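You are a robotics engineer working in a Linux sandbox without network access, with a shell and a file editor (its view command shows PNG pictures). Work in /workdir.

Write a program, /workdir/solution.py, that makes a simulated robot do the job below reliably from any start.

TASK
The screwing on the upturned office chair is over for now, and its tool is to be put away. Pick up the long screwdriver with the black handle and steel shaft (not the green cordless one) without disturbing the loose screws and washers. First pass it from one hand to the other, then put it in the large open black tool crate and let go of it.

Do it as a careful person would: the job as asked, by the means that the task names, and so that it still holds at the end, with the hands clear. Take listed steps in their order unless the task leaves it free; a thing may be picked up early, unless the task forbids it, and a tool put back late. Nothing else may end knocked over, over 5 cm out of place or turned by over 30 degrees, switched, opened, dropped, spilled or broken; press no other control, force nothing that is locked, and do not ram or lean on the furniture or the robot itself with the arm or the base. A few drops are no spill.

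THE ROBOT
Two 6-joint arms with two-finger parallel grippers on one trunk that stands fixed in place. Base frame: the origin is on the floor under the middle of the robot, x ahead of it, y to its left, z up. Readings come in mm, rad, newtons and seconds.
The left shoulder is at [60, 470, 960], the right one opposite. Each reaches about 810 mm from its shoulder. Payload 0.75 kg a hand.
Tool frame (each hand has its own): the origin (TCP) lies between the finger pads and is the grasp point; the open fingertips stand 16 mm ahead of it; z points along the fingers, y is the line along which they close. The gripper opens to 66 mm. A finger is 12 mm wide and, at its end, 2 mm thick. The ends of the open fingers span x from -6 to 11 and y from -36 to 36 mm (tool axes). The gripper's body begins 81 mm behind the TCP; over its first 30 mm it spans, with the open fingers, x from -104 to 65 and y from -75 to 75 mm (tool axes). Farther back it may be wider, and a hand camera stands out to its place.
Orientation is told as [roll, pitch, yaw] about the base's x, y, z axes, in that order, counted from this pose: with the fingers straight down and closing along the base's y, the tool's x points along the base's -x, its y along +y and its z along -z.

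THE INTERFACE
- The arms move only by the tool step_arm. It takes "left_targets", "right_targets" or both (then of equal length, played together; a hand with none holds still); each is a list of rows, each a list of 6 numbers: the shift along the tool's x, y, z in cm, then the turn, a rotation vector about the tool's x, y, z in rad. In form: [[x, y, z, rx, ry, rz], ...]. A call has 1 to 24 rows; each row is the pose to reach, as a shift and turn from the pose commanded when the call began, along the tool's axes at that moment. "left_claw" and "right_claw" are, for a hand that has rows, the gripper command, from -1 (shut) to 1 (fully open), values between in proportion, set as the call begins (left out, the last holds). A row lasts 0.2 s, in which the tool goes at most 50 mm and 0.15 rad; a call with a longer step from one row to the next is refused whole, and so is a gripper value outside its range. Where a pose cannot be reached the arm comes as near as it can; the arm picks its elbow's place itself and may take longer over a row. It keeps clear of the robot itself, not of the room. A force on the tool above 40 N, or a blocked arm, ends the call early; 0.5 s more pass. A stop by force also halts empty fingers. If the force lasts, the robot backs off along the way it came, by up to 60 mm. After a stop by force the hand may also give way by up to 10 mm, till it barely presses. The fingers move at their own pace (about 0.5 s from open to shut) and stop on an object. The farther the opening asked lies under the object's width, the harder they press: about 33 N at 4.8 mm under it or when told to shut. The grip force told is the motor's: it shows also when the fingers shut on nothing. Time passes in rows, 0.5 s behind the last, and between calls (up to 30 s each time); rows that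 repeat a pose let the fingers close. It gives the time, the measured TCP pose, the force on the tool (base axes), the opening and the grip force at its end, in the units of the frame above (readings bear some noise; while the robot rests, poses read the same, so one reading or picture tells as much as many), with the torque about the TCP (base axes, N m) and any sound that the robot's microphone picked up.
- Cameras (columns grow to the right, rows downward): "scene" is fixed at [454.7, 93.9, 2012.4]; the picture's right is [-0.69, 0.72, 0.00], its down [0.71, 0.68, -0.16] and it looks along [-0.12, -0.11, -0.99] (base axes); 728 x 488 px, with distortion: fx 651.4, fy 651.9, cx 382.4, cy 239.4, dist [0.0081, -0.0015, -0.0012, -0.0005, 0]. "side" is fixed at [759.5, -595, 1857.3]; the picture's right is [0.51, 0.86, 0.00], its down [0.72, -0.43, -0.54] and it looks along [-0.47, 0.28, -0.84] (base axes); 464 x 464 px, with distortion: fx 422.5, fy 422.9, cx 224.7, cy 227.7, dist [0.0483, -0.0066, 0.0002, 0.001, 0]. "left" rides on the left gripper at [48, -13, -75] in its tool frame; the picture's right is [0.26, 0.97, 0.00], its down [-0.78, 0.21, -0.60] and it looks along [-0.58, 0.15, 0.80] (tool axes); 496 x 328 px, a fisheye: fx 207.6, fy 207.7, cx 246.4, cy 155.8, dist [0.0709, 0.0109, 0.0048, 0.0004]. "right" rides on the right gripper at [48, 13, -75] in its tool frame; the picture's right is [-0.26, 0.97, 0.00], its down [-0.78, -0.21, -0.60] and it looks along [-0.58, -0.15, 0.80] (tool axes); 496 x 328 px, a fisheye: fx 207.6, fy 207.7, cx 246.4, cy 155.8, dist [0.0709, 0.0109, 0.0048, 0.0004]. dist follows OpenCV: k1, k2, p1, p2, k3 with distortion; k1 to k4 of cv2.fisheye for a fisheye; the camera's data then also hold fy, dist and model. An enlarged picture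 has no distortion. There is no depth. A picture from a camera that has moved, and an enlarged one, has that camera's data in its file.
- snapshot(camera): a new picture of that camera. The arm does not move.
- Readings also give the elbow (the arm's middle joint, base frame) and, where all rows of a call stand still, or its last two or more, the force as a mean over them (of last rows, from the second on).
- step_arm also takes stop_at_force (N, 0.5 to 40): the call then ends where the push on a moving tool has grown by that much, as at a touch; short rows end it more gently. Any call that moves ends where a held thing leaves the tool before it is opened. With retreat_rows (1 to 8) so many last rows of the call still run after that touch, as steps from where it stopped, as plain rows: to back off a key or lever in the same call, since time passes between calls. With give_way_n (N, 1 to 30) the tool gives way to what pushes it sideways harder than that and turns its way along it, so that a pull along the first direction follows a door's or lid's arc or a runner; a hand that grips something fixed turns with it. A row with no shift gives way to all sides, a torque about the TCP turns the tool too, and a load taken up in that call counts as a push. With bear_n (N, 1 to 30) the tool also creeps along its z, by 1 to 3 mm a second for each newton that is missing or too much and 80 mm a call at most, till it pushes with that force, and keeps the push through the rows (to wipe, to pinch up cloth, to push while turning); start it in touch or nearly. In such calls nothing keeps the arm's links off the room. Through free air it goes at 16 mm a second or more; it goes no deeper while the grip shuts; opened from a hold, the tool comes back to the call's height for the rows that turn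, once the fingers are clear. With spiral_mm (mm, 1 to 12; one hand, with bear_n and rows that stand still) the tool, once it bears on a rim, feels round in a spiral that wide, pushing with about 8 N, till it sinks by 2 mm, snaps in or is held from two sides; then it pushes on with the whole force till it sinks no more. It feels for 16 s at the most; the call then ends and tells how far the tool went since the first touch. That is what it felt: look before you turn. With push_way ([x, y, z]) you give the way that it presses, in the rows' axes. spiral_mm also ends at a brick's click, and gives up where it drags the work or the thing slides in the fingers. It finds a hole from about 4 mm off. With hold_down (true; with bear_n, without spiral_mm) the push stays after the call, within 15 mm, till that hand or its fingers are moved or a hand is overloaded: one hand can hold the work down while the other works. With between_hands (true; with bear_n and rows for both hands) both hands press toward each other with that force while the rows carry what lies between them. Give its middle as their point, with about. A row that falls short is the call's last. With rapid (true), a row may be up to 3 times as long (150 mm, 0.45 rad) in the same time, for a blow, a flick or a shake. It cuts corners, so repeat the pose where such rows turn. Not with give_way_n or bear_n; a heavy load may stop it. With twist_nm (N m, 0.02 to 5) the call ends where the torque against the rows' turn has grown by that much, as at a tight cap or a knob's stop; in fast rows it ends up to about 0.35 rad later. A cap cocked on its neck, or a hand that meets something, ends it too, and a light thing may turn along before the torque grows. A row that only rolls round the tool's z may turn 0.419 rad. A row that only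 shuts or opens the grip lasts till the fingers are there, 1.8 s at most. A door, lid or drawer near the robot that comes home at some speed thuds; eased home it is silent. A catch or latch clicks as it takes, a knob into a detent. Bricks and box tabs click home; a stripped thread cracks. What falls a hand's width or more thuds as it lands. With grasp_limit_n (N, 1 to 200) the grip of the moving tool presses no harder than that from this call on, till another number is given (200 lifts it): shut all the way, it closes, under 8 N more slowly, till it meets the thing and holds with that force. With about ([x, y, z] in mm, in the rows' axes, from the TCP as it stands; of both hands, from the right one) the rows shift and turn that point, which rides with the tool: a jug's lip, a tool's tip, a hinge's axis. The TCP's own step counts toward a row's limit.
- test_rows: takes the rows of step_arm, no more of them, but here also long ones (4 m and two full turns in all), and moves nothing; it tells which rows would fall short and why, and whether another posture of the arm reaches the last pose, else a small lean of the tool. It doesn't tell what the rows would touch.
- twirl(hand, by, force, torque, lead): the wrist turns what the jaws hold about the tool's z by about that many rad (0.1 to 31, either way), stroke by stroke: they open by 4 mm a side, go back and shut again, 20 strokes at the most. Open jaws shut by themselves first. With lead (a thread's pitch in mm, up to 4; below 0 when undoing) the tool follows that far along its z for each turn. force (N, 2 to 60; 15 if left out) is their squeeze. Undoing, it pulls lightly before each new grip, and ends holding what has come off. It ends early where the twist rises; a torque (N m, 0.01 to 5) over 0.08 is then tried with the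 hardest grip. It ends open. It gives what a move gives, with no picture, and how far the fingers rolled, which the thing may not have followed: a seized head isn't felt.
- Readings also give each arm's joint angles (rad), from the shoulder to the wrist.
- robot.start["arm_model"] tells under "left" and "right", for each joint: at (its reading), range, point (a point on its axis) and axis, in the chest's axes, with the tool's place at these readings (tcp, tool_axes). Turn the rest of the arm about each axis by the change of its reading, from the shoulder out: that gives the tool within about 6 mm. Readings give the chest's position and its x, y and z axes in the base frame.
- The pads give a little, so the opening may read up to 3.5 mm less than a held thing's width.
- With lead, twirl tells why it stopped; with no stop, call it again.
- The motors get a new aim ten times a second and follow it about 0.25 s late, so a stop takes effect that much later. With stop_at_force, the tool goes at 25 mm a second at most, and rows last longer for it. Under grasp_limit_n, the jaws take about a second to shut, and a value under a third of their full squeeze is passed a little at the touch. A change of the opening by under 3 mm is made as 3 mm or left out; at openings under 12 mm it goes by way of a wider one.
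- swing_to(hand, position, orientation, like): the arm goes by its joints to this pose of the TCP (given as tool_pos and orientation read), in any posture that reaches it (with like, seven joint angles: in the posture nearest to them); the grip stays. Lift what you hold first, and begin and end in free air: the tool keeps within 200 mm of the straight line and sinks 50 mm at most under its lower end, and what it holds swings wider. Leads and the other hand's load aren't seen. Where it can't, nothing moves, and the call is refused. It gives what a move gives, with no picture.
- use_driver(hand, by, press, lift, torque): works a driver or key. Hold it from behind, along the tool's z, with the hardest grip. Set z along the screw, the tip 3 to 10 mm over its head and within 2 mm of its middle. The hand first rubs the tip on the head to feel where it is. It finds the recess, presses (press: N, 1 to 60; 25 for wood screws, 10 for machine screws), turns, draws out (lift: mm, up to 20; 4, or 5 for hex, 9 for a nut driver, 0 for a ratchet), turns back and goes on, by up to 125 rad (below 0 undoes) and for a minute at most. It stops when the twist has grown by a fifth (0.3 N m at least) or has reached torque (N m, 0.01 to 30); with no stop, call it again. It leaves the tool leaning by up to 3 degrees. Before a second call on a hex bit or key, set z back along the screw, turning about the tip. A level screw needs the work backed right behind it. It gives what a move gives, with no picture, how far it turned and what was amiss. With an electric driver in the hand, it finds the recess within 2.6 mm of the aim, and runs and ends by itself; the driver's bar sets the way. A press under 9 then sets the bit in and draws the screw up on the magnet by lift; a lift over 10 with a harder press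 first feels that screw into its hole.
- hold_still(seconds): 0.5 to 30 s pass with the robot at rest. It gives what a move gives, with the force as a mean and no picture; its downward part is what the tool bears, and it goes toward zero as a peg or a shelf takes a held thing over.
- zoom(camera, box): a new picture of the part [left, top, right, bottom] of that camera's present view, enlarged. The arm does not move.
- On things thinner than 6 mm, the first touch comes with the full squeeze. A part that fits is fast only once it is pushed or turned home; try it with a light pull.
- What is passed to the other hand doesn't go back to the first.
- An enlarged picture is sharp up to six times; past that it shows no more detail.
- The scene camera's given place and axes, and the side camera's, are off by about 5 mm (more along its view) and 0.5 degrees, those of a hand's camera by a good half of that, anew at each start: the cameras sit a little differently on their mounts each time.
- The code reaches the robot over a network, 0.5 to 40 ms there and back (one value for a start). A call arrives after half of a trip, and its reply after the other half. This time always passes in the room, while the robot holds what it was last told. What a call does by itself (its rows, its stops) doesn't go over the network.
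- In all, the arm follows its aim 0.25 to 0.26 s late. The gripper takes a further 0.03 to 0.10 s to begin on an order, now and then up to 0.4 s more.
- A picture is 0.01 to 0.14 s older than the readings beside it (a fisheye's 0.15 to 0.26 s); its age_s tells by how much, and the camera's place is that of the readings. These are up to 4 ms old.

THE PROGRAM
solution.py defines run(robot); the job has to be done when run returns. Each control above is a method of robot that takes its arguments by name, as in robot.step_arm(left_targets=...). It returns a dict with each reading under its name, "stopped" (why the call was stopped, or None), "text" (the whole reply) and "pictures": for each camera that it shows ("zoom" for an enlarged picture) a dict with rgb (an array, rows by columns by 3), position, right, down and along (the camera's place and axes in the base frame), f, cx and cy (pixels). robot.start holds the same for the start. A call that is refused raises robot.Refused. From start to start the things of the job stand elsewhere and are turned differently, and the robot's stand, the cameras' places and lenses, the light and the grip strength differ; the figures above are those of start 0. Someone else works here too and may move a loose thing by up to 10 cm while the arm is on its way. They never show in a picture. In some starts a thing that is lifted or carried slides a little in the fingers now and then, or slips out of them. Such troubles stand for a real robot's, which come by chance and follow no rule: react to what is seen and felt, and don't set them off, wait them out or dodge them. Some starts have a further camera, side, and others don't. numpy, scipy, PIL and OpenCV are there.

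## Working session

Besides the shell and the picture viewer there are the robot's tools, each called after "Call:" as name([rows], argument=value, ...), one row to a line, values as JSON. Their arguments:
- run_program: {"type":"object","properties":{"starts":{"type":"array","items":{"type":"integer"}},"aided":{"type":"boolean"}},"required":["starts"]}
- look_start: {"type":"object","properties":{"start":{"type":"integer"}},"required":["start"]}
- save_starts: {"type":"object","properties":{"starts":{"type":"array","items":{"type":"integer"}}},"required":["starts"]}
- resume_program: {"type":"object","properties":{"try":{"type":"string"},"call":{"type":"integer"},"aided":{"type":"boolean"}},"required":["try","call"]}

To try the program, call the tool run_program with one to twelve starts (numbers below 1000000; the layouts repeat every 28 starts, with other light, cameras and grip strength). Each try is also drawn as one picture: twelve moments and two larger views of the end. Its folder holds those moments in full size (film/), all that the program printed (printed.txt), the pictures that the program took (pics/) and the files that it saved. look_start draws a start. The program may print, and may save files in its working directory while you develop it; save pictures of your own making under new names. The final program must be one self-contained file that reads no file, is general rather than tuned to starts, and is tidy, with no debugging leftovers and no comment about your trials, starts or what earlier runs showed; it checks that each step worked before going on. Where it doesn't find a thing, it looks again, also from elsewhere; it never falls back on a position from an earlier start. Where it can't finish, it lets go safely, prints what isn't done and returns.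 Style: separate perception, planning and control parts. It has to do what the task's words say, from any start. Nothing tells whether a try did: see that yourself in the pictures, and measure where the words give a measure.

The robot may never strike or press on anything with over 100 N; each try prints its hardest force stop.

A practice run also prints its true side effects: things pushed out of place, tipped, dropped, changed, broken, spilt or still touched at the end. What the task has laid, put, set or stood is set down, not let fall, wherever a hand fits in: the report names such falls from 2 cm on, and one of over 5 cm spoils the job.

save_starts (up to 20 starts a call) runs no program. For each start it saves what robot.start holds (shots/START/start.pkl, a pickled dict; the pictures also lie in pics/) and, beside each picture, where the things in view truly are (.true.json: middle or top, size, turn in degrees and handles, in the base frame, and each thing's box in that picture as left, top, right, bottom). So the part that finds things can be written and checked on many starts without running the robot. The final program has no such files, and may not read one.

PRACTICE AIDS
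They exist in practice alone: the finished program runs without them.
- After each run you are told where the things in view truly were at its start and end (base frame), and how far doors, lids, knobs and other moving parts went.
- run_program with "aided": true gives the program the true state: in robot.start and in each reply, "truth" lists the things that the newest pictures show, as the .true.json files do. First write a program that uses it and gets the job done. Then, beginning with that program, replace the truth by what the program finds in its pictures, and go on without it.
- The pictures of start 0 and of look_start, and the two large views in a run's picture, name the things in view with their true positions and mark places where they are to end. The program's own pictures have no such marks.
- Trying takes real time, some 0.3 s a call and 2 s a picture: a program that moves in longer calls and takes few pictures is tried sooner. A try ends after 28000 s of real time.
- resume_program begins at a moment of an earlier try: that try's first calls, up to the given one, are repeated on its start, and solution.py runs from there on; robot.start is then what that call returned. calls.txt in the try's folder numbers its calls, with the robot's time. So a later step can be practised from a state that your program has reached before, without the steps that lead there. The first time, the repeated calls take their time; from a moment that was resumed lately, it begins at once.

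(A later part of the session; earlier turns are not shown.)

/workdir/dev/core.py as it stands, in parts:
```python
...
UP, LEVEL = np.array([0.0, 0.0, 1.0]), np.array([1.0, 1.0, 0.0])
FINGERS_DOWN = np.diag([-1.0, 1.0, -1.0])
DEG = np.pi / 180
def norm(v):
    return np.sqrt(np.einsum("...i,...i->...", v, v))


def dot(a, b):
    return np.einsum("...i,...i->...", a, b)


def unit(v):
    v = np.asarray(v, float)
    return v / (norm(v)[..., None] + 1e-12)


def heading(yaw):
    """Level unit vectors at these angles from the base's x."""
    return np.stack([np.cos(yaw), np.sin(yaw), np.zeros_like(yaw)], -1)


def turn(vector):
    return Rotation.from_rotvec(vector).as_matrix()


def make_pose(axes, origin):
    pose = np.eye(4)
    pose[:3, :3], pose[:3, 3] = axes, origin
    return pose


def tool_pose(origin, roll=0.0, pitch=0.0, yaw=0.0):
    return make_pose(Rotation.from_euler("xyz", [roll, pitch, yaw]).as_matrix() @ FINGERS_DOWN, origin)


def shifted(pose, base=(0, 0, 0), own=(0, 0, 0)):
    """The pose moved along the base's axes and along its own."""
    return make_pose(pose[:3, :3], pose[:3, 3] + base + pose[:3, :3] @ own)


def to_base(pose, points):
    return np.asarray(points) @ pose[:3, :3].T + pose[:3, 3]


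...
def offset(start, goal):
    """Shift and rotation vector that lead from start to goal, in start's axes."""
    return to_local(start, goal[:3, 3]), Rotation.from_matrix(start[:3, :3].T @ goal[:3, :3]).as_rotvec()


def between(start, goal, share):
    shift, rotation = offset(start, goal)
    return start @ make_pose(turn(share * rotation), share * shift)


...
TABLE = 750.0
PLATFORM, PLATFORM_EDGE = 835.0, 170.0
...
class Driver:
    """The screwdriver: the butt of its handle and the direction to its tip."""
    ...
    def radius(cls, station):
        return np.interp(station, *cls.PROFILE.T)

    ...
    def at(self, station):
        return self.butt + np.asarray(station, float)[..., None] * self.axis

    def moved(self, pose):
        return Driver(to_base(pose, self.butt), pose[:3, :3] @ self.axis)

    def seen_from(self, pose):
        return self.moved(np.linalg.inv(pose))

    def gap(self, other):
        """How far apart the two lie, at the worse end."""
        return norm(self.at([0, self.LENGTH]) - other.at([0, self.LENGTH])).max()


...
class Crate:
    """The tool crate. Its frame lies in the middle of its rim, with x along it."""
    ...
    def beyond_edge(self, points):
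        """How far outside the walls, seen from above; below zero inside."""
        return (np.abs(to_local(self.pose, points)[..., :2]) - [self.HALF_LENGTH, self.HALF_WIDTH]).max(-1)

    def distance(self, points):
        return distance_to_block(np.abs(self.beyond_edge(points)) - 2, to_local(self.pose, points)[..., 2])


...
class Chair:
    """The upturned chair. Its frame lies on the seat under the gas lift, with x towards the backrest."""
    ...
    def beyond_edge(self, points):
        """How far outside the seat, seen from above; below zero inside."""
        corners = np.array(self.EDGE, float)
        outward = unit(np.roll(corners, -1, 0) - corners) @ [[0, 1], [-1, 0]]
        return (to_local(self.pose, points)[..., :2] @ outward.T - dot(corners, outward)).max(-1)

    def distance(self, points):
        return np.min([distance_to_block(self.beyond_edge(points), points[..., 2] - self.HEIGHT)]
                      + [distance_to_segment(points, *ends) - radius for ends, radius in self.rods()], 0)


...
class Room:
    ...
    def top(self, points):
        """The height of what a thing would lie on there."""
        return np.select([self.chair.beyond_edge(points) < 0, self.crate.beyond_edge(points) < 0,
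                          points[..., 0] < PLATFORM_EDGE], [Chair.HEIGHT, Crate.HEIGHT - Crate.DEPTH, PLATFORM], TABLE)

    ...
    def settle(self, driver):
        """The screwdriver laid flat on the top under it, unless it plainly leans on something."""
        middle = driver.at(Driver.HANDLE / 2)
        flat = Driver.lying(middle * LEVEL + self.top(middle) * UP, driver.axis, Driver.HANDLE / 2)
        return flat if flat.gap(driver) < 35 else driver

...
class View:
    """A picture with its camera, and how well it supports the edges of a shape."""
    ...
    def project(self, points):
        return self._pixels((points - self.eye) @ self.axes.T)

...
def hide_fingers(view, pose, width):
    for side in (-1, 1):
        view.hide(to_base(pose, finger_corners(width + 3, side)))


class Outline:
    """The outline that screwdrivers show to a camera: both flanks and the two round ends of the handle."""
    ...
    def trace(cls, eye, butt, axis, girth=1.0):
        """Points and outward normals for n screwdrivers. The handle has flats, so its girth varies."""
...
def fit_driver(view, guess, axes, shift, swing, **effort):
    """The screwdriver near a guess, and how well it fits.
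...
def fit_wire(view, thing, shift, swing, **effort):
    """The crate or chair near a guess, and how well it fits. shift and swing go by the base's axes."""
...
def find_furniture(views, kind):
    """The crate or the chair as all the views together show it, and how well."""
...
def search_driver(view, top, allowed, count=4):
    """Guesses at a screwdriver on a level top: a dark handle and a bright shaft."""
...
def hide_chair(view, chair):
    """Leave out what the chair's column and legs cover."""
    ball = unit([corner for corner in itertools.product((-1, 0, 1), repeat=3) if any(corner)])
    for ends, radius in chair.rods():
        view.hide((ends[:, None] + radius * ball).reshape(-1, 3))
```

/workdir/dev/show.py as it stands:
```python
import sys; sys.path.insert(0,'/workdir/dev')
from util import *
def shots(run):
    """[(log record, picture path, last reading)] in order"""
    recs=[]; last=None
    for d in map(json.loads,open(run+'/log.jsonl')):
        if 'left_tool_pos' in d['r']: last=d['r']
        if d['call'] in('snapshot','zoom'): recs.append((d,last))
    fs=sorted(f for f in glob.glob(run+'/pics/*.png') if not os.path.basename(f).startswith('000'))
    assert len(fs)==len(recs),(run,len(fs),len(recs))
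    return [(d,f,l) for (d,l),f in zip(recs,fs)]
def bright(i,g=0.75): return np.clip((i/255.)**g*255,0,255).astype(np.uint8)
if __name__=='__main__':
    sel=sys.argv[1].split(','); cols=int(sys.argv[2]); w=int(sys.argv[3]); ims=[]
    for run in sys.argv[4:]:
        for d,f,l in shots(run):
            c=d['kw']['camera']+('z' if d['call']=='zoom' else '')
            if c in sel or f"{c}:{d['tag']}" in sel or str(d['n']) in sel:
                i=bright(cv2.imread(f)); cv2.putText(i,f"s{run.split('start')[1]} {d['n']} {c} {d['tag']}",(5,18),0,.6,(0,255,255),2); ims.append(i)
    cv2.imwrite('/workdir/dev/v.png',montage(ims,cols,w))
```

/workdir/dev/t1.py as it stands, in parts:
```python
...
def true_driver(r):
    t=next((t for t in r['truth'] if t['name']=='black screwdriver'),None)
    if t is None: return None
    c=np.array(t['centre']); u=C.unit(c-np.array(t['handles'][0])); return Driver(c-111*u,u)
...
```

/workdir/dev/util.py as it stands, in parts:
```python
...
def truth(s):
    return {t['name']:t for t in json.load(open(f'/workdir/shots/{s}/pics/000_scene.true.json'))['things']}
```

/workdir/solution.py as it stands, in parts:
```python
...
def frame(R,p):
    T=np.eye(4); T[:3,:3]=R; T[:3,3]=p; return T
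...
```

View /workdir/dev/v.png

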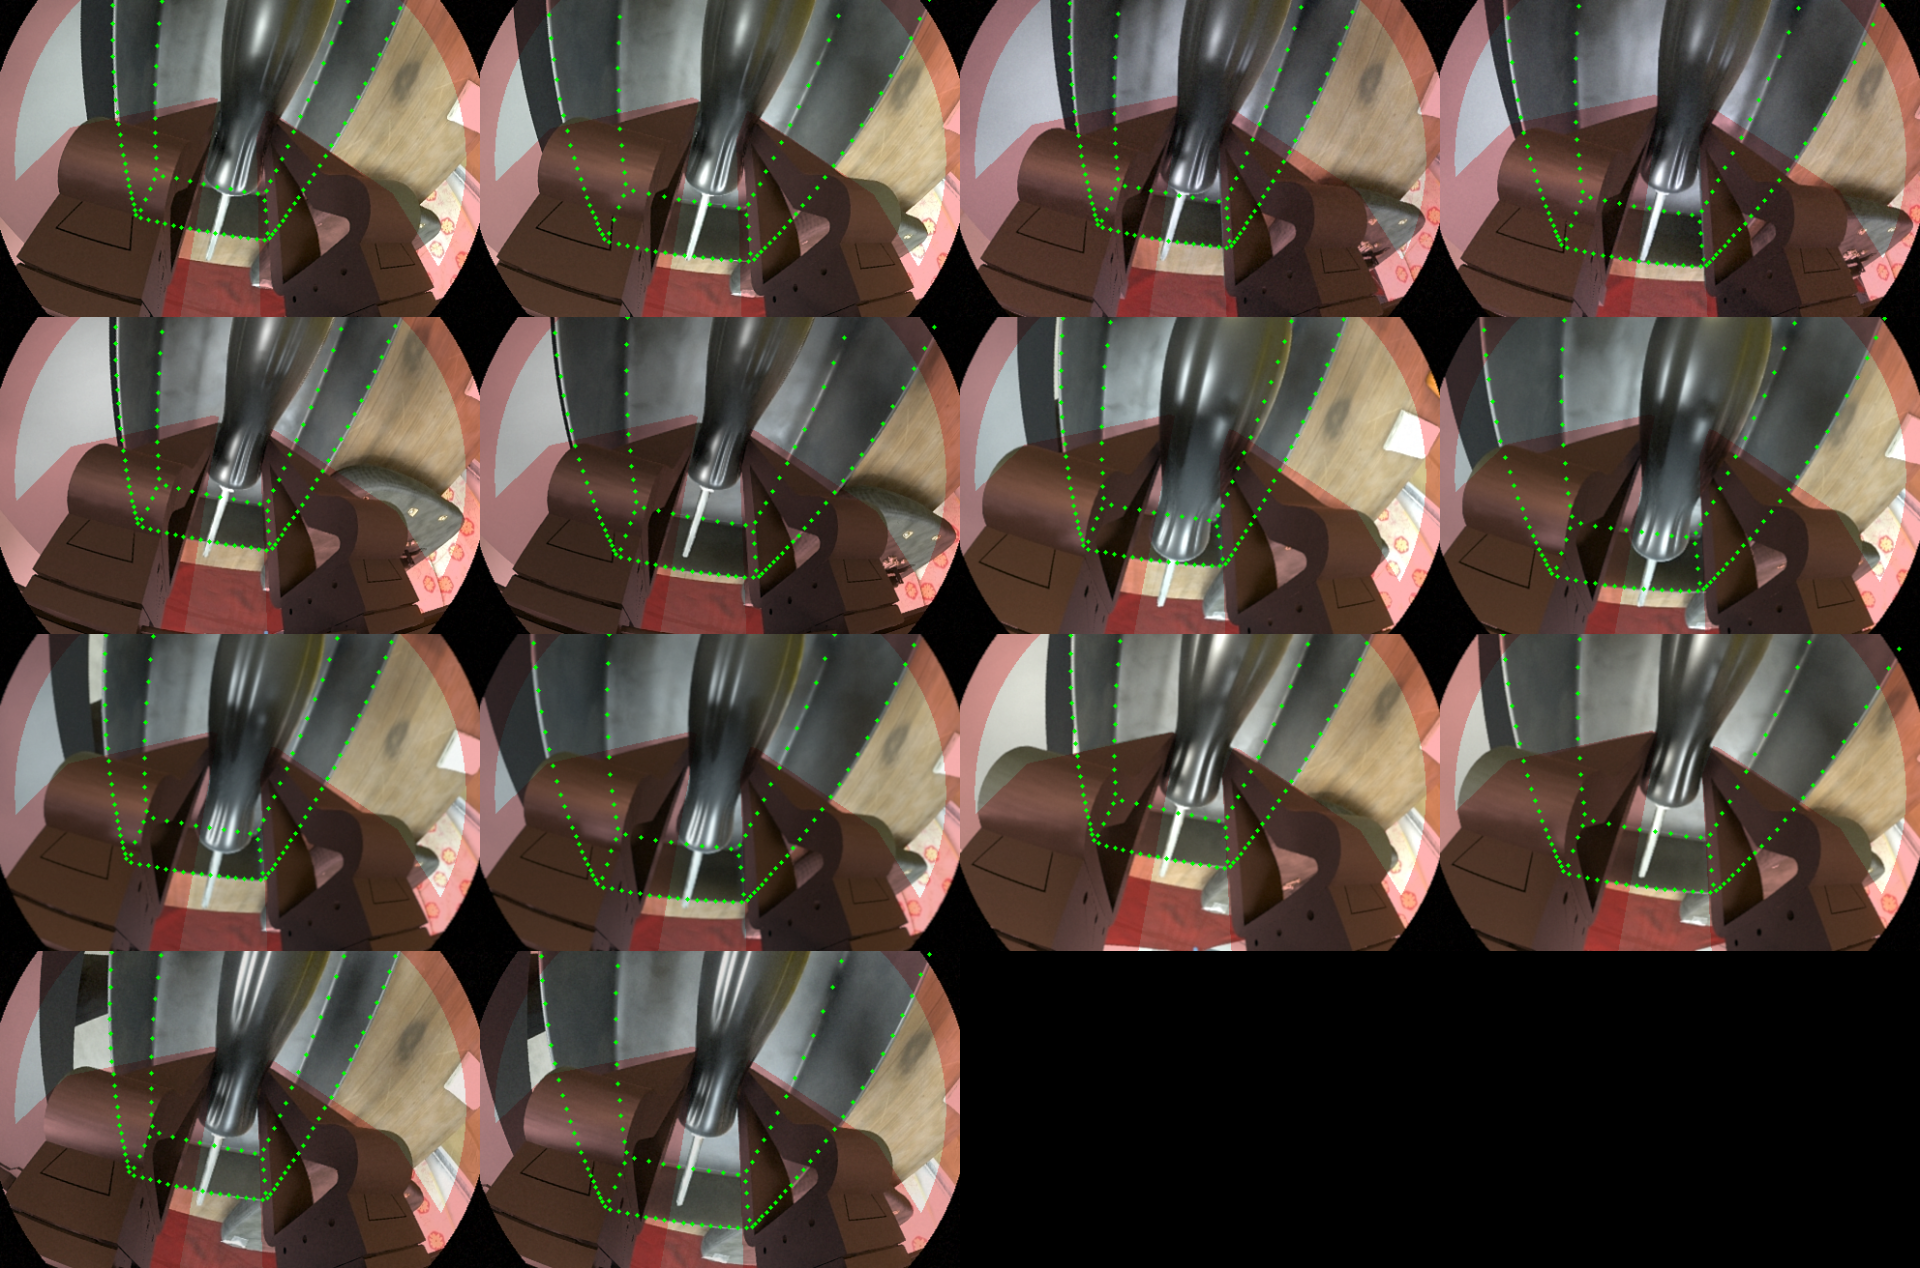

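```bash
cd /workdir && cat > src/f_plan.py <<'EOF'


# ---------------------------------------------------------------------------------------------
# Planning
# ---------------------------------------------------------------------------------------------

OPEN = 66.0
HOVER = 80.0
TRAVEL_HEIGHT = Crate.HEIGHT + 80
LANE = PLATFORM_EDGE + 130


@dataclass(frozen=True)
class Grasp:
    """How a hand stands on the screwdriver.

    facing is 1 with the hand's camera on the butt's side, else -1. roll turns the hand about the
    screwdriver from straight above it, pitch leans it along it, and depth is how far the
    screwdriver's axis lies ahead of the grasp point.
    """
    station: float
    facing: float = 1.0
    roll: float = 0.0
    pitch: float = 0.0
    depth: float = 4.0
    opening: float = OPEN

    @classmethod
    def of(cls, held):
        """From the screwdriver in the tool's frame."""
        station = -held.butt[0] / held.axis[0]
        return cls(station, -np.sign(held.axis[0]), 0.0, np.arctan(held.axis[2] / held.axis[0]), held.at(station)[2])

    def pose(self, driver):
        x = -self.facing * driver.axis
        z = unit(x[2] * x - UP)
        axes = np.column_stack([x, np.cross(z, x), z]) @ Rotation.from_euler("XY", [self.roll, self.pitch]).as_matrix()
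        return make_pose(axes, driver.at(self.station) - self.depth * axes[:, 2])


def hand_balls(opening, held=None):
    """Balls (middle and radius, with some room to spare) round a hand and what it holds, in the tool's frame."""
    finger = np.array([[-6, 3, 16, 1], [11, 3, 16, 1], [2, 5, -3, 11], [2, 12, -22, 17], [2, 17, -42, 24],
                       [2, 18, -65, 26]]) + [0, opening / 2, 0, 0]
    body = [[0, y, -103, 32] for y in (-52, -18, 18, 52)] + [[48, 0, -92, 32], [-45, 0, -110, 34],
                                                            [-85, 0, -112, 44], [0, 0, -150, 50]]
    balls = [finger, finger * [1, -1, 1, 1], body]
    if held is not None:
        stations = np.linspace(12, Driver.LENGTH, 9)
        balls.append(np.column_stack([held.at(stations), Driver.radius(stations)]))
    return np.vstack(balls)


class Arm:
    """What an arm can reach, and how near it comes to the room."""
    LINK, WRIST, EASY_REACH = 303.0, 200.0, 578.0

    def __init__(self, side, chest):
        self.side = side
        self.shoulder = np.asarray(chest) + [60, side * 470, 0]
        self.rest = tool_pose([LANE - 30, side * 440, TABLE + 260])

    def joints(self, poses):
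        """Where the elbow and the wrist are."""
        wrist = poses[:, :3, 3] - self.WRIST * poses[:, :3, 2]
        reach = wrist - self.shoulder
        upward = unit(np.cross(reach, np.cross(UP, reach)))
        rise = np.sqrt(np.maximum(self.LINK ** 2 - dot(reach, reach) / 4, 0))
        return self.shoulder + reach / 2 + rise[:, None] * upward, wrist

    def strain(self, poses):
        """By about how many mm the poses lie beyond what the arm does with ease."""
        elbow, wrist = self.joints(poses)
        forearm, y, z = unit(wrist - elbow), poses[:, :3, 1], poses[:, :3, 2]
        lateral, hinge = unit(np.cross(UP, wrist - self.shoulder)), unit(np.cross(forearm, z))
        roll, bend, twist = (np.arccos(np.clip(dot(a, b), -1, 1)) for a, b in ((lateral, hinge), (forearm, z), (hinge, y)))
        span = norm(wrist - self.shoulder)
        return np.maximum([span - self.EASY_REACH, 230 - span, 100 * (roll - 2.3), 100 * (bend - 2.05),
                           100 * (0.3 - bend), 100 * (twist - 2.7)], 0).sum(0)

    def overlap(self, poses, balls, room, margin=0.0):
        """How deep the hand's balls or the arm's links reach into the room's things."""
        elbow, wrist = self.joints(poses)
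        links = np.stack([wrist + share * (elbow - wrist) for share in np.linspace(0, 1, 6)]
                         + [(2 * elbow + self.shoulder) / 3], 1)
        hand = balls[..., :3] @ poses[:, :3, :3].swapaxes(1, 2) + poses[:, None, :3, 3]
        depth = np.maximum((balls[..., 3] - room.distance(hand)).max(1), (55 - room.distance(links)).max(1))
        return np.maximum(depth + margin, 0)


def plan_route(arm, start, goal, balls, room):
    """Poses to go through in straight lines: up, across, if need be by the free lane near the robot, and down."""
    def raised(pose):
        return shifted(pose, max(TRAVEL_HEIGHT - pose[2, 3], 0) * UP)

    def drawn_in(pose):
        outward = (pose[:3, 3] - arm.shoulder) * LEVEL
        return shifted(pose, -outward * max(pose[0, 3] - LANE, 0) / max(outward[0], 1))

    def cost(route):
        poses = np.array([between(a, b, share) for a, b in zip(route, route[1:]) for share in np.linspace(0, 1, 10)])
        return (arm.overlap(poses, balls, room, 20).max() + arm.strain(poses).max()
                + 0.02 * norm(np.diff(poses[:, :3, 3], axis=0)).sum() + len(route))

    first, last = raised(start), raised(goal)
    near, far = drawn_in(first), drawn_in(last)
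    upright = make_pose(FINGERS_DOWN, (near[:3, 3] + far[:3, 3]) / 2)
    route = min(([first, *via, last] for via in ([], [near], [far], [near, far], [near, upright, far])), key=cost)
    route = [start, *route, goal]
    return [b for a, b in zip(route[:-2], route[1:-1]) if apart(a, b) and apart(b, goal)] + [goal]


def apart(a, b):
    shift, rotation = offset(a, b)
    return norm(shift) > 15 or norm(rotation) > 0.15


def plan_pick(arm, driver, room):
    """The easiest grasp on the lying screwdriver, and its cost. Up to about 25 it can be done."""
    grasps, costs = [], []
    for (station, dislike), facing, roll, pitch, play in itertools.product(
            ((Driver.BELLY, 0), (24, 3), (44, 3), (Driver.WAIST, 5)), (1, -1),
            np.arange(-32, 33, 4) * DEG, np.arange(-30, 31, 10) * DEG, (15, 10, 7)):
        grasp = Grasp(station, facing, roll, pitch, 0.0, min(2 * (Driver.radius(station) + play), OPEN))
        pose = grasp.pose(driver)
        lowest = to_base(pose, hand_balls(grasp.opening)[[0, 1, 6, 7], :3])[:, 2].min()
        depth = max((room.top(pose[:3, 3]) + 1.5 - lowest) / -pose[2, 2], 2.0)
        grasps.append(replace(grasp, depth=depth))
        costs.append(dislike + 2 * (1 - facing) + 6 * abs(roll) + 12 * abs(pitch) + 0.3 * (15 - play)
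                     + 0.5 * max(depth - 6, 0) + 5 * max(depth - 12, 0))
    poses = np.array([grasp.pose(driver) for grasp in grasps])
    balls = np.array([hand_balls(grasp.opening) for grasp in grasps])
    for back in (0, HOVER / 2, HOVER):
        along = poses @ make_pose(np.eye(3), [0, 0, -back])
        costs += 0.2 * arm.strain(along) + arm.overlap(along, balls, room)
    best = np.argmin(costs)
    return grasps[best], costs[best]


def plan_pass(giver, held):
    """Where the giver holds the screwdriver out, and how the other hand takes it.

    The hands meet in front of the robot, each from its own side, one on the handle's belly and one on its waist.
    """
    hold = replace(Grasp.of(held), roll=giver.side * 70 * DEG)
    station = (max(Driver.WAIST, hold.station + 36) if hold.station < Driver.HANDLE / 2
               else min(Driver.BELLY, hold.station - 36))
    axis = hold.facing * heading(0.0)
    offered = Driver([LANE + 45, 0, TRAVEL_HEIGHT + 25] - Driver.HANDLE / 2 * axis, axis)
    return hold.pose(offered), Grasp(station, hold.facing, -hold.roll)


def plan_laying(arm, held, room):
    """The hand's pose when the screwdriver lies lengthwise on the crate's floor, and the cost."""
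    poses, costs = [], []
    for way, along, roll in itertools.product((1, -1), np.arange(-60, 61, 20), np.arange(-20, 21, 5) * DEG):
        driver = Driver.lying(np.array([along, 0, -Crate.DEPTH]), way * heading(0.0), Driver.LENGTH / 2)
        poses.append(replace(Grasp.of(held), roll=roll).pose(driver.moved(room.crate.pose)))
        costs.append(0.05 * abs(along) + 20 * abs(roll) + 2 * norm(offset(arm.rest, poses[-1])[1]))
    for height in (15, 80, 160):
        above = np.array([shifted(pose, height * UP) for pose in poses])
        costs += 0.4 * arm.strain(above) + arm.overlap(above, hand_balls(46, held), room)
    best = np.argmin(costs)
    return poses[best], costs[best]


def look_outs(arm):
    """Poses from which the hand's camera shows the seat and the table."""
    return [tool_pose([LANE, arm.side * y, TABLE + 250], pitch=pitch * DEG)
            for y, pitch in ((330, -30), (130, -30), (130, 0), (330, 0))]
EOF
cat > src/g_control.py <<'EOF'


# ---------------------------------------------------------------------------------------------
# Control
# ---------------------------------------------------------------------------------------------

class Setback(Exception):
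    """A step did not work; it may be tried again."""


class Rig:
    """The robot, its latest readings and its cameras."""

    def __init__(self, robot):
        self.robot, self.readings = robot, robot.start
        self.fixed = [name for name in ("scene", "side") if name in robot.start["pictures"]]

    def step(self, **arguments):
        try:
            self.readings = self.robot.step_arm(**arguments)
        except self.robot.Refused as refusal:
            raise Setback(f"a move was refused: {refusal}") from None
        return self.readings["stopped"]

    def view(self, camera):
        return View(self.robot.snapshot(camera=camera)["pictures"][camera])

    def close_up(self, camera, view, driver):
        """An enlarged picture of where the camera's view shows the screwdriver."""
        middle = driver.at(Driver.LENGTH / 2)
        pixel, half = view.project(middle), 160 * view.focal[0] / norm(middle - view.eye)
        pixel = np.clip(pixel, half, view.size - half)
        box = [int(edge) for edge in (*(pixel - half), *(pixel + half))]
        return View(self.robot.zoom(camera=camera, box=box)["pictures"]["zoom"])


class Hand:
    """One hand. held is the screwdriver in its frame, while it has it."""

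    def __init__(self, rig, name, side):
        self.rig, self.name, self.held = rig, name, None
        self.arm = Arm(side, rig.readings["chest position"])

    def reading(self, name):
        return self.rig.readings[f"{self.name}_{name}"]

    @property
    def pose(self):
        return tool_pose(self.reading("tool_pos"), *self.reading("orientation"))

    @property
    def width(self):
        return self.reading("width")

    def rows(self, rows, **options):
        stopped = self.rig.step(**{f"{self.name}_targets": np.asarray(rows, float).tolist()}, **options)
        self.check_hold()
        return stopped

    def check_hold(self):
        if self.held is not None and self.width < 2:
            self.held = None
            raise Setback(f"the screwdriver slipped out of the {self.name} hand")

    def go(self, goal, pace=30.0, **options):
        """Ease along a straight line, by at most pace mm a row. Tells why it was stopped, if it was."""
        for _ in range(4):
            shift, rotation = offset(self.pose, goal)
            needed = int(np.ceil(1.5 * max(norm(shift) / pace, norm(rotation) / 0.09))) + 1
            count = min(needed, 23)
            time = np.minimum(np.arange(1, count + 2) / count, 1)[:, None]
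            stopped = self.rows(count / needed * time ** 2 * (3 - 2 * time) * np.r_[shift / 10, rotation], **options)
            if stopped or count == needed:
                return stopped

    def move(self, goal, pace=30.0, within=np.inf):
        """Go through free air. The joints stick, so what is missing is asked for again."""
        for _ in range(6):
            stopped = self.go(goal, pace)
            if stopped:
                raise Setback(f"the {self.name} arm was stopped: {stopped}")
            if norm(offset(self.pose, goal)[0]) < within:
                return

    def travel(self, goal, room, within=np.inf):
        *via, goal = plan_route(self.arm, self.pose, goal, hand_balls(self.width, self.held), room)
        for pose in via:
            self.move(pose, within=20)
        self.move(goal, within=within)

    def grip(self, opening):
        self.rows(np.zeros((4, 6)), **{f"{self.name}_claw": float(2 * opening / OPEN - 1)})

    def let_go(self, opening=OPEN):
        self.held = None
        self.grip(opening)

    def view(self):
        view = self.rig.view(self.name)
        hide_fingers(view, self.pose, self.width)
        return view

    def look(self, guess, doubt):
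        """The screwdriver as this hand's camera shows it, up to about doubt mm from the guess, and the score."""
        return fit_driver(self.view(), guess, self.pose[:3, :3], [doubt] * 3, [1 + doubt / 3] * 3)

    def look_at_held(self):
        """Measure anew how the screwdriver sits in the fingers."""
        pose = self.pose
        square = Grasp.of(self.held)
        guess = self.held.moved(pose)
        driver, score = fit_driver(self.view(), guess, pose[:3, :3], [10, 1, 5], [0, 7, 1])
        if score > FAINT:
            self.held = driver.seen_from(pose)

    def take(self, driver):
        """Shut the fingers on the screwdriver. Tells whether they have its handle."""
        self.grip(0)
        if not 16 < self.width < 40:
            return False
        seen = driver.seen_from(self.pose)
        self.held = Driver(seen.butt * [1, 0, 1], unit(seen.axis * [1, 0, 1]))
        return True


class Job:
    """The steps of the task. Each begins from wherever the hands are."""

    def __init__(self, robot):
        self.rig = Rig(robot)
        self.right, self.left = self.hands = Hand(self.rig, "right", -1), Hand(self.rig, "left", 1)
        self.room = None
        self.receiver = None
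        self.tops = ("seat",)
        self.mistaken = []

    @property
    def holder(self):
        return next((hand for hand in self.hands if hand.held is not None), None)

    def rest(self, hand):
        if apart(hand.pose, hand.arm.rest):
            hand.travel(hand.arm.rest, self.room)

    # Looking round

    def clear_the_view(self):
        """Draw both hands back from the table's things, then take them aside."""
        for hand in self.hands:
            pose, rest = hand.pose, hand.arm.rest
            if pose[0, 3] > rest[0, 3] + 20:
                hand.move(shifted(pose, [rest[0, 3] - pose[0, 3], 0, 0]))
            hand.move(rest, within=20)

    def survey(self):
        """Find the chair and the crate, if need be with the hands' cameras too."""
        self.clear_the_view()
        views, found = [self.rig.view(camera) for camera in self.rig.fixed], []
        for kind, enough in ((Chair, 0.3), (Crate, 0.4)):
            thing, score = find_furniture(views, kind)
            for hand in self.hands:
                if score < enough:
                    for pose in look_outs(hand.arm)[:2]:
                        hand.move(pose)
                        views.append(hand.view())
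                    hand.move(hand.arm.rest)
                    thing, score = find_furniture(views, kind)
            if score < enough:
                raise Setback(f"the {kind.__name__.lower()} was not found")
            found.append(thing)
        self.room = Room(*found)

    def follow_crate(self):
        """Look for the crate again. Tells whether it has been moved."""
        crate, score = find_furniture([self.rig.view(camera) for camera in self.rig.fixed], Crate)
        if score < 0.35:
            return False
        shift, rotation = offset(self.room.crate.pose, crate.pose)
        self.room = replace(self.room, crate=crate)
        return norm(shift) > 20 or abs(np.sin(norm(rotation))) > 0.1

    def new(self, findings):
        """The findings that have not proved wrong before, the best first."""
        return sorted((finding for finding in findings if all(finding[0].gap(wrong) > 40 for wrong in self.mistaken)),
                      key=lambda finding: -finding[1])

    def locate_driver(self):
        """Where the screwdriver lies: by the fixed cameras, else by the hands'."""
        for hand in self.hands:
            self.rest(hand)
        findings = []
        for camera in self.rig.fixed:
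            view = self.rig.view(camera)
            hide_chair(view, self.room.chair)
            for guess, _ in self.new(find_driver(view, self.room, self.tops, 4))[:1 + len(self.tops)]:
                close = self.rig.close_up(camera, view, guess)
                hide_chair(close, self.room.chair)
                findings = self.new(findings + [fit_lying(close, guess, 4)])
                if findings and findings[0][1] > CLEAR:
                    return findings[0][0]
        for hand in self.hands:
            for pose in look_outs(hand.arm):
                hand.travel(pose, self.room)
                findings = self.new(findings + find_driver(hand.view(), self.room, self.tops, 10))
                if findings and findings[0][1] > CLEAR:
                    return findings[0][0]
            self.rest(hand)
        self.tops = ALL_TOPS
        if not findings or findings[0][1] < FAINT:
            raise Setback("the screwdriver was not found")
        return findings[0][0]

    # Picking up

    def pick_up(self):
        lying = self.room.settle(self.locate_driver())
        hand = self.receiver or min(self.hands, key=lambda hand: plan_pick(hand.arm, lying, self.room)[1])
        self.rest(self.left if hand is self.right else self.right)
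        grasp, driver = self.hover_over(hand, lying)
        try:
            driver = self.close_in(hand, grasp, driver)
            if not hand.take(driver):
                hand.grip(grasp.opening)
                raise Setback("the fingers missed the handle")
            self.tops, self.mistaken = ALL_TOPS, []
        finally:
            hand.move(shifted(grasp.pose(driver), own=[0, 0, -HOVER]), 10, within=25)

    def hover_over(self, hand, lying):
        """Bring the hand over the screwdriver, wherever that lies by then. Gives the grasp and what the hand sees."""
        hand.grip(OPEN)
        for _ in range(4):
            grasp, cost = plan_pick(hand.arm, lying, self.room)
            if cost > 60:
                self.mistaken.append(lying)
                raise Setback(f"the {hand.name} hand cannot get at the screwdriver")
            hand.travel(shifted(grasp.pose(lying), own=[0, 0, -HOVER]), self.room)
            view = hand.view()
            driver, score = fit_lying(view, lying, 10)
            if score < CLEAR:
                driver, score = max([(driver, score)] + find_driver(view, self.room, self.tops, 10, lying),
                                    key=lambda finding: finding[1])
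            if score < LIKELY:
                self.mistaken.append(lying)
                break
            if self.room.settle(driver).gap(lying) < 30:
                return grasp, driver
            lying = self.room.settle(driver)
        raise Setback("the screwdriver was not where it had been seen")

    def close_in(self, hand, grasp, driver):
        """Bring the open fingers round the handle, looking on the way. Gives the screwdriver as last seen."""
        hand.grip(grasp.opening)
        for back, pace in ((48, 12), (30, 8), (14, 5)):
            for _ in range(3):
                hand.move(shifted(grasp.pose(driver), own=[0, 0, -back]), pace)
                driver, score = hand.look(driver, 5)
                if score < FAINT:
                    raise Setback("the screwdriver went out of sight")
                miss = offset(hand.pose, grasp.pose(driver))[0]
                if abs(miss[0]) < 3 + back / 6 and abs(miss[1]) < 1.5 + back / 8:
                    break
        for _ in range(3):
            if hand.go(grasp.pose(driver), 4) or offset(hand.pose, grasp.pose(driver))[0][2] < 2.5:
                break
        driver, _ = hand.look(driver, 3)
        if offset(hand.pose, grasp.pose(driver))[0][2] + grasp.depth > 17:
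            raise Setback("the fingers did not get round the handle")
        return driver

    # Passing

    def pass_over(self):
        giver = self.holder
        taker = self.left if giver is self.right else self.right
        self.rest(taker)
        taker.grip(OPEN)
        giver.look_at_held()
        offer, _ = plan_pass(giver.arm, giver.held)
        giver.travel(offer, self.room, within=10)
        giver.look_at_held()
        _, grasp = plan_pass(giver.arm, giver.held)
        try:
            driver = self.reach_for(taker, giver, grasp)
            if not taker.take(driver):
                raise Setback("the second hand missed the handle")
        except Setback:
            taker.let_go()
            taker.move(shifted(taker.pose, own=[0, 0, -HOVER]), 12)
            raise
        giver.let_go()
        try:
            taker.check_hold()
            self.receiver = taker
        finally:
            giver.move(shifted(giver.pose, own=[0, 0, -HOVER]), 12)
            self.rest(giver)

    def reach_for(self, taker, giver, grasp):
        """Bring the open fingers round the offered handle, by their own camera."""
        driver, doubt = giver.held.moved(giver.pose), 15
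        for own, pace, within in (([45, 0, -100], 30, 25), ([25, 0, -62], 15, 12), ([0, 0, -34], 10, 6), ([0, 0, 0], 8, 4)):
            for _ in range(4):
                taker.move(shifted(grasp.pose(driver), own=own), pace, within)
                giver.check_hold()
                seen, score = taker.look(driver, doubt)
                if score < FAINT:
                    doubt = 15
                    continue
                driver, doubt = seen, 5
                if norm(offset(taker.pose, shifted(grasp.pose(driver), own=own))[0] * [0.5, 1, 1]) < within + 1:
                    break
            else:
                raise Setback("the second hand could not be brought to the handle")
        return driver

    # Laying down

    def lay_down(self):
        hand = self.holder
        hand.look_at_held()
        self.follow_crate()
        for _ in range(3):
            pose, _ = plan_laying(hand.arm, hand.held, self.room)
            hand.travel(shifted(pose, (TRAVEL_HEIGHT - pose[2, 3]) * UP), self.room, within=10)
            if not self.follow_crate():
                break
        hand.look_at_held()
        crate, score = fit_wire(hand.view(), self.room.crate, [18, 18, 10], [3, 3, 4])
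        if score < 0.2:
            crate = self.room.crate
        pose, _ = plan_laying(hand.arm, hand.held, replace(self.room, crate=crate))
        try:
            hand.move(shifted(pose, 120 * UP), 15, within=8)
            hand.move(shifted(pose, 35 * UP), 15)
            self.set_down(hand, pose)
            laid = hand.held.moved(hand.pose)
            hand.let_go(46)
        finally:
            hand.move(shifted(pose, 130 * UP), 12, within=25)
        hand.grip(OPEN)
        driver, score = fit_lying(hand.view(), laid, 10)
        self.rest(hand)
        if score < LIKELY or crate.beyond_edge(driver.at([0, Driver.LENGTH])).max() > 0:
            driver = self.locate_driver()
            self.follow_crate()
            if self.room.crate.beyond_edge(driver.at([0, Driver.LENGTH])).max() > 5:
                raise Setback("the screwdriver does not lie in the crate")

    @staticmethod
    def set_down(hand, pose):
        """Lower the screwdriver till it touches, at about this pose. Friction in the joints can feel like a touch."""
        for _ in range(5):
            hand.go(shifted(pose, -20 * UP), 4, stop_at_force=4)
            if hand.pose[2, 3] - pose[2, 3] < 8:
                return
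        if hand.pose[2, 3] - pose[2, 3] > 18:
            raise Setback("the screwdriver was stopped above the crate's floor")

    # The whole

    def carry_on(self):
        if self.room is None:
            self.survey()
        if self.holder is None:
            self.pick_up()
        if self.receiver is None:
            self.pass_over()
        self.lay_down()

    def give_up(self):
        """Put down what a hand still holds, and take the hands away."""
        hand = self.holder
        if hand is not None:
            try:
                self.lay_down()
            except Setback:
                if hand.held is not None:
                    hand.go(shifted(hand.pose, (TABLE - hand.pose[2, 3]) * UP), 4, stop_at_force=8)
                    hand.let_go(46)
        if self.room is not None:
            for hand in self.hands:
                self.rest(hand)


def run(robot):
    job = Job(robot)
    for _ in range(10):
        try:
            job.carry_on()
        except Setback as setback:
            print(f"Setback: {setback}.")
        else:
            print("Done: the screwdriver was passed to the other hand and lies in the crate.")
            return
    print("Not done: the screwdriver was not " + ("" if job.receiver else "passed to the other hand and ")
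          + "seen to lie in the crate.")
    try:
        job.give_up()
    except Setback as setback:
        print(f"Setback: {setback}.")
EOF
cat >> src/e_search.py <<'EOF'


def fit_lying(view, guess, doubt, **effort):
    """Fit a screwdriver that rests on something, up to about doubt mm from the guess."""
    return fit_driver(view, guess, np.eye(3), [doubt + 2, doubt + 2, doubt], [0.4 * doubt, 0.4 * doubt, 2 + 0.3 * doubt],
                      **effort)


def find_driver(view, room, tops, doubt, near=None):
    """Screwdrivers that the view seems to show on these tops, each with its score."""
    findings = []
    for name in tops:
        def allowed(places, height=TOPS[name]):
            close = True if near is None else norm((places - near.at(Driver.HANDLE / 2)) * LEVEL) < 160
            return (room.top(places) == height) & close

        findings += [fit_lying(view, guess, doubt, seeds=1000, climbers=40)
                     for guess in search_driver(view, TOPS[name], allowed)]
    return findings


TOPS = {"seat": Chair.HEIGHT, "crate": Crate.HEIGHT - Crate.DEPTH, "table": TABLE}
ALL_TOPS = tuple(TOPS)
# Scores of a fitted screwdriver.
CLEAR, LIKELY, FAINT = 0.56, 0.5, 0.36
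EOF
cat > dev/trace.py <<'EOF'


# ---- development only ----
import json, time as _time, builtins as _b
np.set_printoptions(suppress=True, linewidth=200, precision=1)
_trace = open('trace.txt', 'w'); _log = open('log.jsonl', 'w'); _S = dict(n=0, r=None, truth=None, pic=0, t0=_time.process_time())
def note(*a): _b.print('%3d' % _S['n'], *a, file=_trace, flush=True)
def print(*a): _b.print(*a); note('PRINT', *a)
class _Robot:
    def __init__(s, robot):
        s.r = robot; s.start = robot.start; s.Refused = robot.Refused; s.write('start', {}, robot.start)
    def write(s, name, kw, r):
        d = {k: v for k, v in r.items() if k not in ('pictures', 'arm_model', 'text')}
        if 'left_tool_pos' in r: _S['r'] = r
        t = next((t for t in r.get('truth', []) if t['name'] == 'black screwdriver'), None)
        if t:
            c = np.array(t['centre']); u = unit(c - np.array(t['handles'][0])); _S['truth'] = Driver(c - 111 * u, u)
        _log.write(json.dumps(dict(n=_S['n'], call=name, tag='', kw=kw, r=d), default=lambda o: np.asarray(o).tolist()) + '\n'); _log.flush()
        if r.get('heard'): note('HEARD', r['heard'])
    def __getattr__(s, name):
        def call(**kw):
            _S['n'] += 1; r = getattr(s.r, name)(**kw); s.write(name, kw, r); return r
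        return call
def _wrap(owner, name, after):
    old = getattr(owner, name) if not isinstance(owner, dict) else owner[name]
    def new(*a, **k):
        r = old(*a, **k); after(r, *a, **k); return r
    if isinstance(owner, dict): owner[name] = new
    else: setattr(owner, name, new)
def _d(d): return '%s az %.0f el %.0f' % (np.round(d.at(59)), np.degrees(np.arctan2(d.axis[1], d.axis[0])), np.degrees(np.arcsin(d.axis[2])))
def _g(g): return 's%.0f f%d roll %.0f pitch %.0f depth %.1f open %.0f' % (g.station, g.facing, g.roll / DEG, g.pitch / DEG, g.depth, g.opening)
def _draw(view, pixels, text):
    im = np.clip((view.rgb[:, :, ::-1] / 255.) ** .75 * 255, 0, 255).astype(np.uint8).copy()
    for p in pixels: cv2.circle(im, tuple(np.clip(np.round(p), -999, 9999).astype(int).tolist()), 1, (0, 255, 0), -1)
    cv2.putText(im, text, (5, 18), 0, .6, (0, 255, 255), 2); _S['pic'] += 1
    cv2.imwrite('fit_%03d_%02d.jpg' % (_S['n'], _S['pic']), im)
def _fit(r, view, guess, *a, **k):
    d, sc = r
    if k: return
    extra = ''
    if view.fisheye:
        h = min(('left', 'right'), key=lambda h: norm(np.array(_S['r'][h + '_tool_pos']) - view.eye))
        l = d.seen_from(tool_pose(_S['r'][h + '_tool_pos'], *_S['r'][h + '_orientation'])); g = Grasp.of(l)
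        extra = '%s s%.0f y%.1f z%.1f yaw %.0f pitch %.0f' % (h, g.station, *l.at(g.station)[1:], np.degrees(l.axis[1]), g.pitch / DEG)
    note('   fit %.2f' % sc, _d(d), extra, '| moved %.0f' % d.gap(guess), '| true ' + _d(_S['truth']) if _S['truth'] else '')
    _draw(view, view.project(Outline.trace(view.eye, d.butt[None], d.axis[None])[0][0]), '%d %.2f' % (_S['n'], sc))
def _wire(r, view, thing, *a, **k):
    if k: return
    note('   wire %.2f' % r[1], *offset(thing.pose, r[0].pose)[:1], offset(thing.pose, r[0].pose)[1] / DEG)
    _draw(view, view.project(to_base(r[0].pose, thing.WIRE[:, :3])), '%d %.2f' % (_S['n'], r[1]))
_G = globals()
_wrap(_G, 'fit_driver', _fit); _wrap(_G, 'fit_wire', _wire)
_wrap(_G, 'find_driver', lambda r, *a, **k: note('   found', ' | '.join('%.2f %s' % (s, _d(d)) for d, s in sorted(r, key=lambda f: -f[1])[:3])))
_wrap(_G, 'find_furniture', lambda r, v, kind: note('   %s %.2f' % (kind.__name__, r[1]), *([] if r[0] is None else [r[0].pose[:2, 3], '%.0f' % np.degrees(np.arctan2(*r[0].pose[1::-1, 0]))])))
_wrap(_G, 'plan_pick', lambda r, arm, d, *a, **k: note('   plan_pick', arm.side, _d(d), _g(r[0]), 'cost %.0f' % r[1]))
_wrap(_G, 'plan_laying', lambda r, *a, **k: note('   plan_laying', r[0][:3, 3], 'cost %.0f' % r[1]))
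_wrap(Hand, 'go', lambda r, h, goal, *a, **k: note(h.name, 'to', np.round(goal[:3, 3]), 'err', h.pose[:3, 3] - goal[:3, 3], '%.0fdeg' % (norm(offset(h.pose, goal)[1]) / DEG), 'F', np.round(h.reading('wrist_force')), 'w', h.width, (r or '')[:60]))
_wrap(Hand, 'grip', lambda r, h, w: note(h.name, 'grip', round(w), '->', h.width, h.reading('grasp_force'), 'F', np.round(h.reading('wrist_force'))))
for _name in ('survey', 'pick_up', 'pass_over', 'lay_down'):
    _wrap(Job, _name, lambda r, j, _name=_name: note('==== done', _name, 'time', _S['r']['time_s']))
_run = run
def run(robot): _run(_Robot(robot))
EOF
cat > dev/build.sh <<'EOF'
cd /workdir; cat src/[a-z]_*.py > dev/core.py
if [ "$1" = dev ]; then cat dev/core.py dev/trace.py > solution.py; fi
if [ "$1" = final ]; then cp dev/core.py solution.py; fi
EOF
sh dev/build.sh dev; python - <<'EOF'
import sys,pickle,time; sys.path.insert(0,'dev')
from t1 import *
from core import *
st=pickle.load(open('shots/0/start.pkl','rb')); print([k for k in st], st.get('chest position'))
for s in (0,2,7,9):
    tr=truth(s); g=true_driver({'truth':list(tr.values())}); cr=tr['open tool crate']
    room=Room(Chair(make_pose(np.eye(3),np.r_[np.array(tr['black screwdriver']['centre'])[:2]+[177,117],825])),Crate(make_pose(turn(cr['yaw']*DEG*UP),np.r_[cr['centre'][:2],850])))
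    R,L=Arm(-1,[0,0,960]),Arm(1,[0,0,960]); t=time.time(); g=room.settle(g)
    gr,c=plan_pick(R,g,room); print(s,g.at(33),gr,c,time.time()-t, plan_pick(L,g,room)[1])
    H=shifted(gr.pose(g),own=[0,0,-80]); print([p[:3,3] for p in plan_route(R,R.rest,H,hand_balls(66),room)])
    held=g.seen_from(gr.pose(g)); O,tk=plan_pass(R,held); print(O[:3,2],[p[:3,3] for p in plan_route(R,H,O,hand_balls(34,held),room)],R.strain(O[None]))
    d=held.moved(O); T=tk.pose(d); print(T[:3,2],T[:3,3],L.strain(T[None])); h2=d.seen_from(T); P,c=plan_laying(L,h2,room); print(P[:3,3],P[:3,0],P[:3,2],c,cr['centre'],[p[:3,3] for p in plan_route(L,T,shifted(P,[0,0,160]),hand_balls(23,h2),room)])
EOF
```

```text
['stopped', 'text', 'time_s', 'left_tool_pos', 'left_orientation', 'left_wrist_force', 'left_moment', 'left_width', 'left_grasp_force', 'left_joint angles', 'left_elbow', 'right_tool_pos', 'right_orientation', 'right_wrist_force', 'right_moment', 'right_width', 'right_grasp_force', 'right_joint angles', 'right_elbow', 'chest position', 'chest axes', 'pictures', 'arm_model'] [0.0, -0.0, 960.0]
0 [ 550.  -254.9  840.6] Grasp(station=33.0, facing=1, roll=np.float64(0.0), pitch=np.float64(0.0), depth=np.float64(2.055631618174929), opening=np.float64(64.56)) 0.0 0.5347480773925781 117.14689649649965
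[array([ 300. , -366.2,  930. ]), array([ 551.6, -257.3,  922.7])]
[ 0.   0.9 -0.3] [array([319. ,  -1.9, 955.7])] [0.]
[-0.  -0.9 -0.3] [372.    3.8 956.4] [0.]
[318.1 232.8 770.8] [-0.  1.  0.] [-0.  0. -1.] 3.0724131601960387 [319.0, 208.0, 800.0] [array([318.1, 232.8, 930.8])]
2 [ 601.5 -304.   840.6] Grasp(station=33.0, facing=1, roll=np.float64(-0.06981317007977318), pitch=np.float64(0.0), depth=np.float64(4.488598817147259), opening=np.float64(64.56)) 0.4188790204786391 0.5046525001525879 158.63803890187933
[array([ 598. , -309.7,  924.9])]
[ 0.   0.9 -0.3] [array([319. ,  -4.2, 956.5])] [0.]
[ 0.  -0.9 -0.3] [372.    3.8 956.4] [0.]
[311.7  77.2 770.8] [-0.1 -1.   0. ] [-0. -0. -1.] 3.037517740964471 [313.0, 102.0, 800.0] [array([311.7,  77.2, 930.8])]
7 [ 651.5 -254.   840.6] Grasp(station=33.0, facing=1, roll=np.float64(-0.2792526803190927), pitch=np.float64(0.0), depth=np.float64(11.610058648511824), opening=np.float64(64.56)) 4.991086143909317 0.5226404666900635 153.11089046926028
[array([ 631.7, -270.1,  928.7])]
[ 0.   0.9 -0.3] [array([319. , -10.9, 959. ])] [0.]
[ 0.  -0.9 -0.3] [372.    3.8 956.4] [0.]
[382.4 113.2 770.8] [-0.2  1.   0. ] [-0.  0. -1.] 2.6885763252328654 [388.0, 89.0, 800.0] [array([382.4, 113.2, 930.8])]
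9 [ 651.5 -204.   840.6] Grasp(station=33.0, facing=1, roll=np.float64(-0.3490658503988659), pitch=np.float64(0.0), depth=np.float64(11.08982110762794), opening=np.float64(48.559999999999995)) 8.155690554901929 0.5298590660095215 130.12502301549875
[array([ 626.7, -223.2,  926.2])]
[ 0.   0.9 -0.3] [array([319. , -10.4, 958.8])] [0.]
[-0.  -0.9 -0.3] [372.    3.8 956.4] [0.]
[369.4 280.7 770.8] [-0.1  1.   0. ] [-0.  0. -1.] 2.9328327570483124 [372.0, 256.0, 800.0] [array([369.4, 280.7, 930.8])]
```

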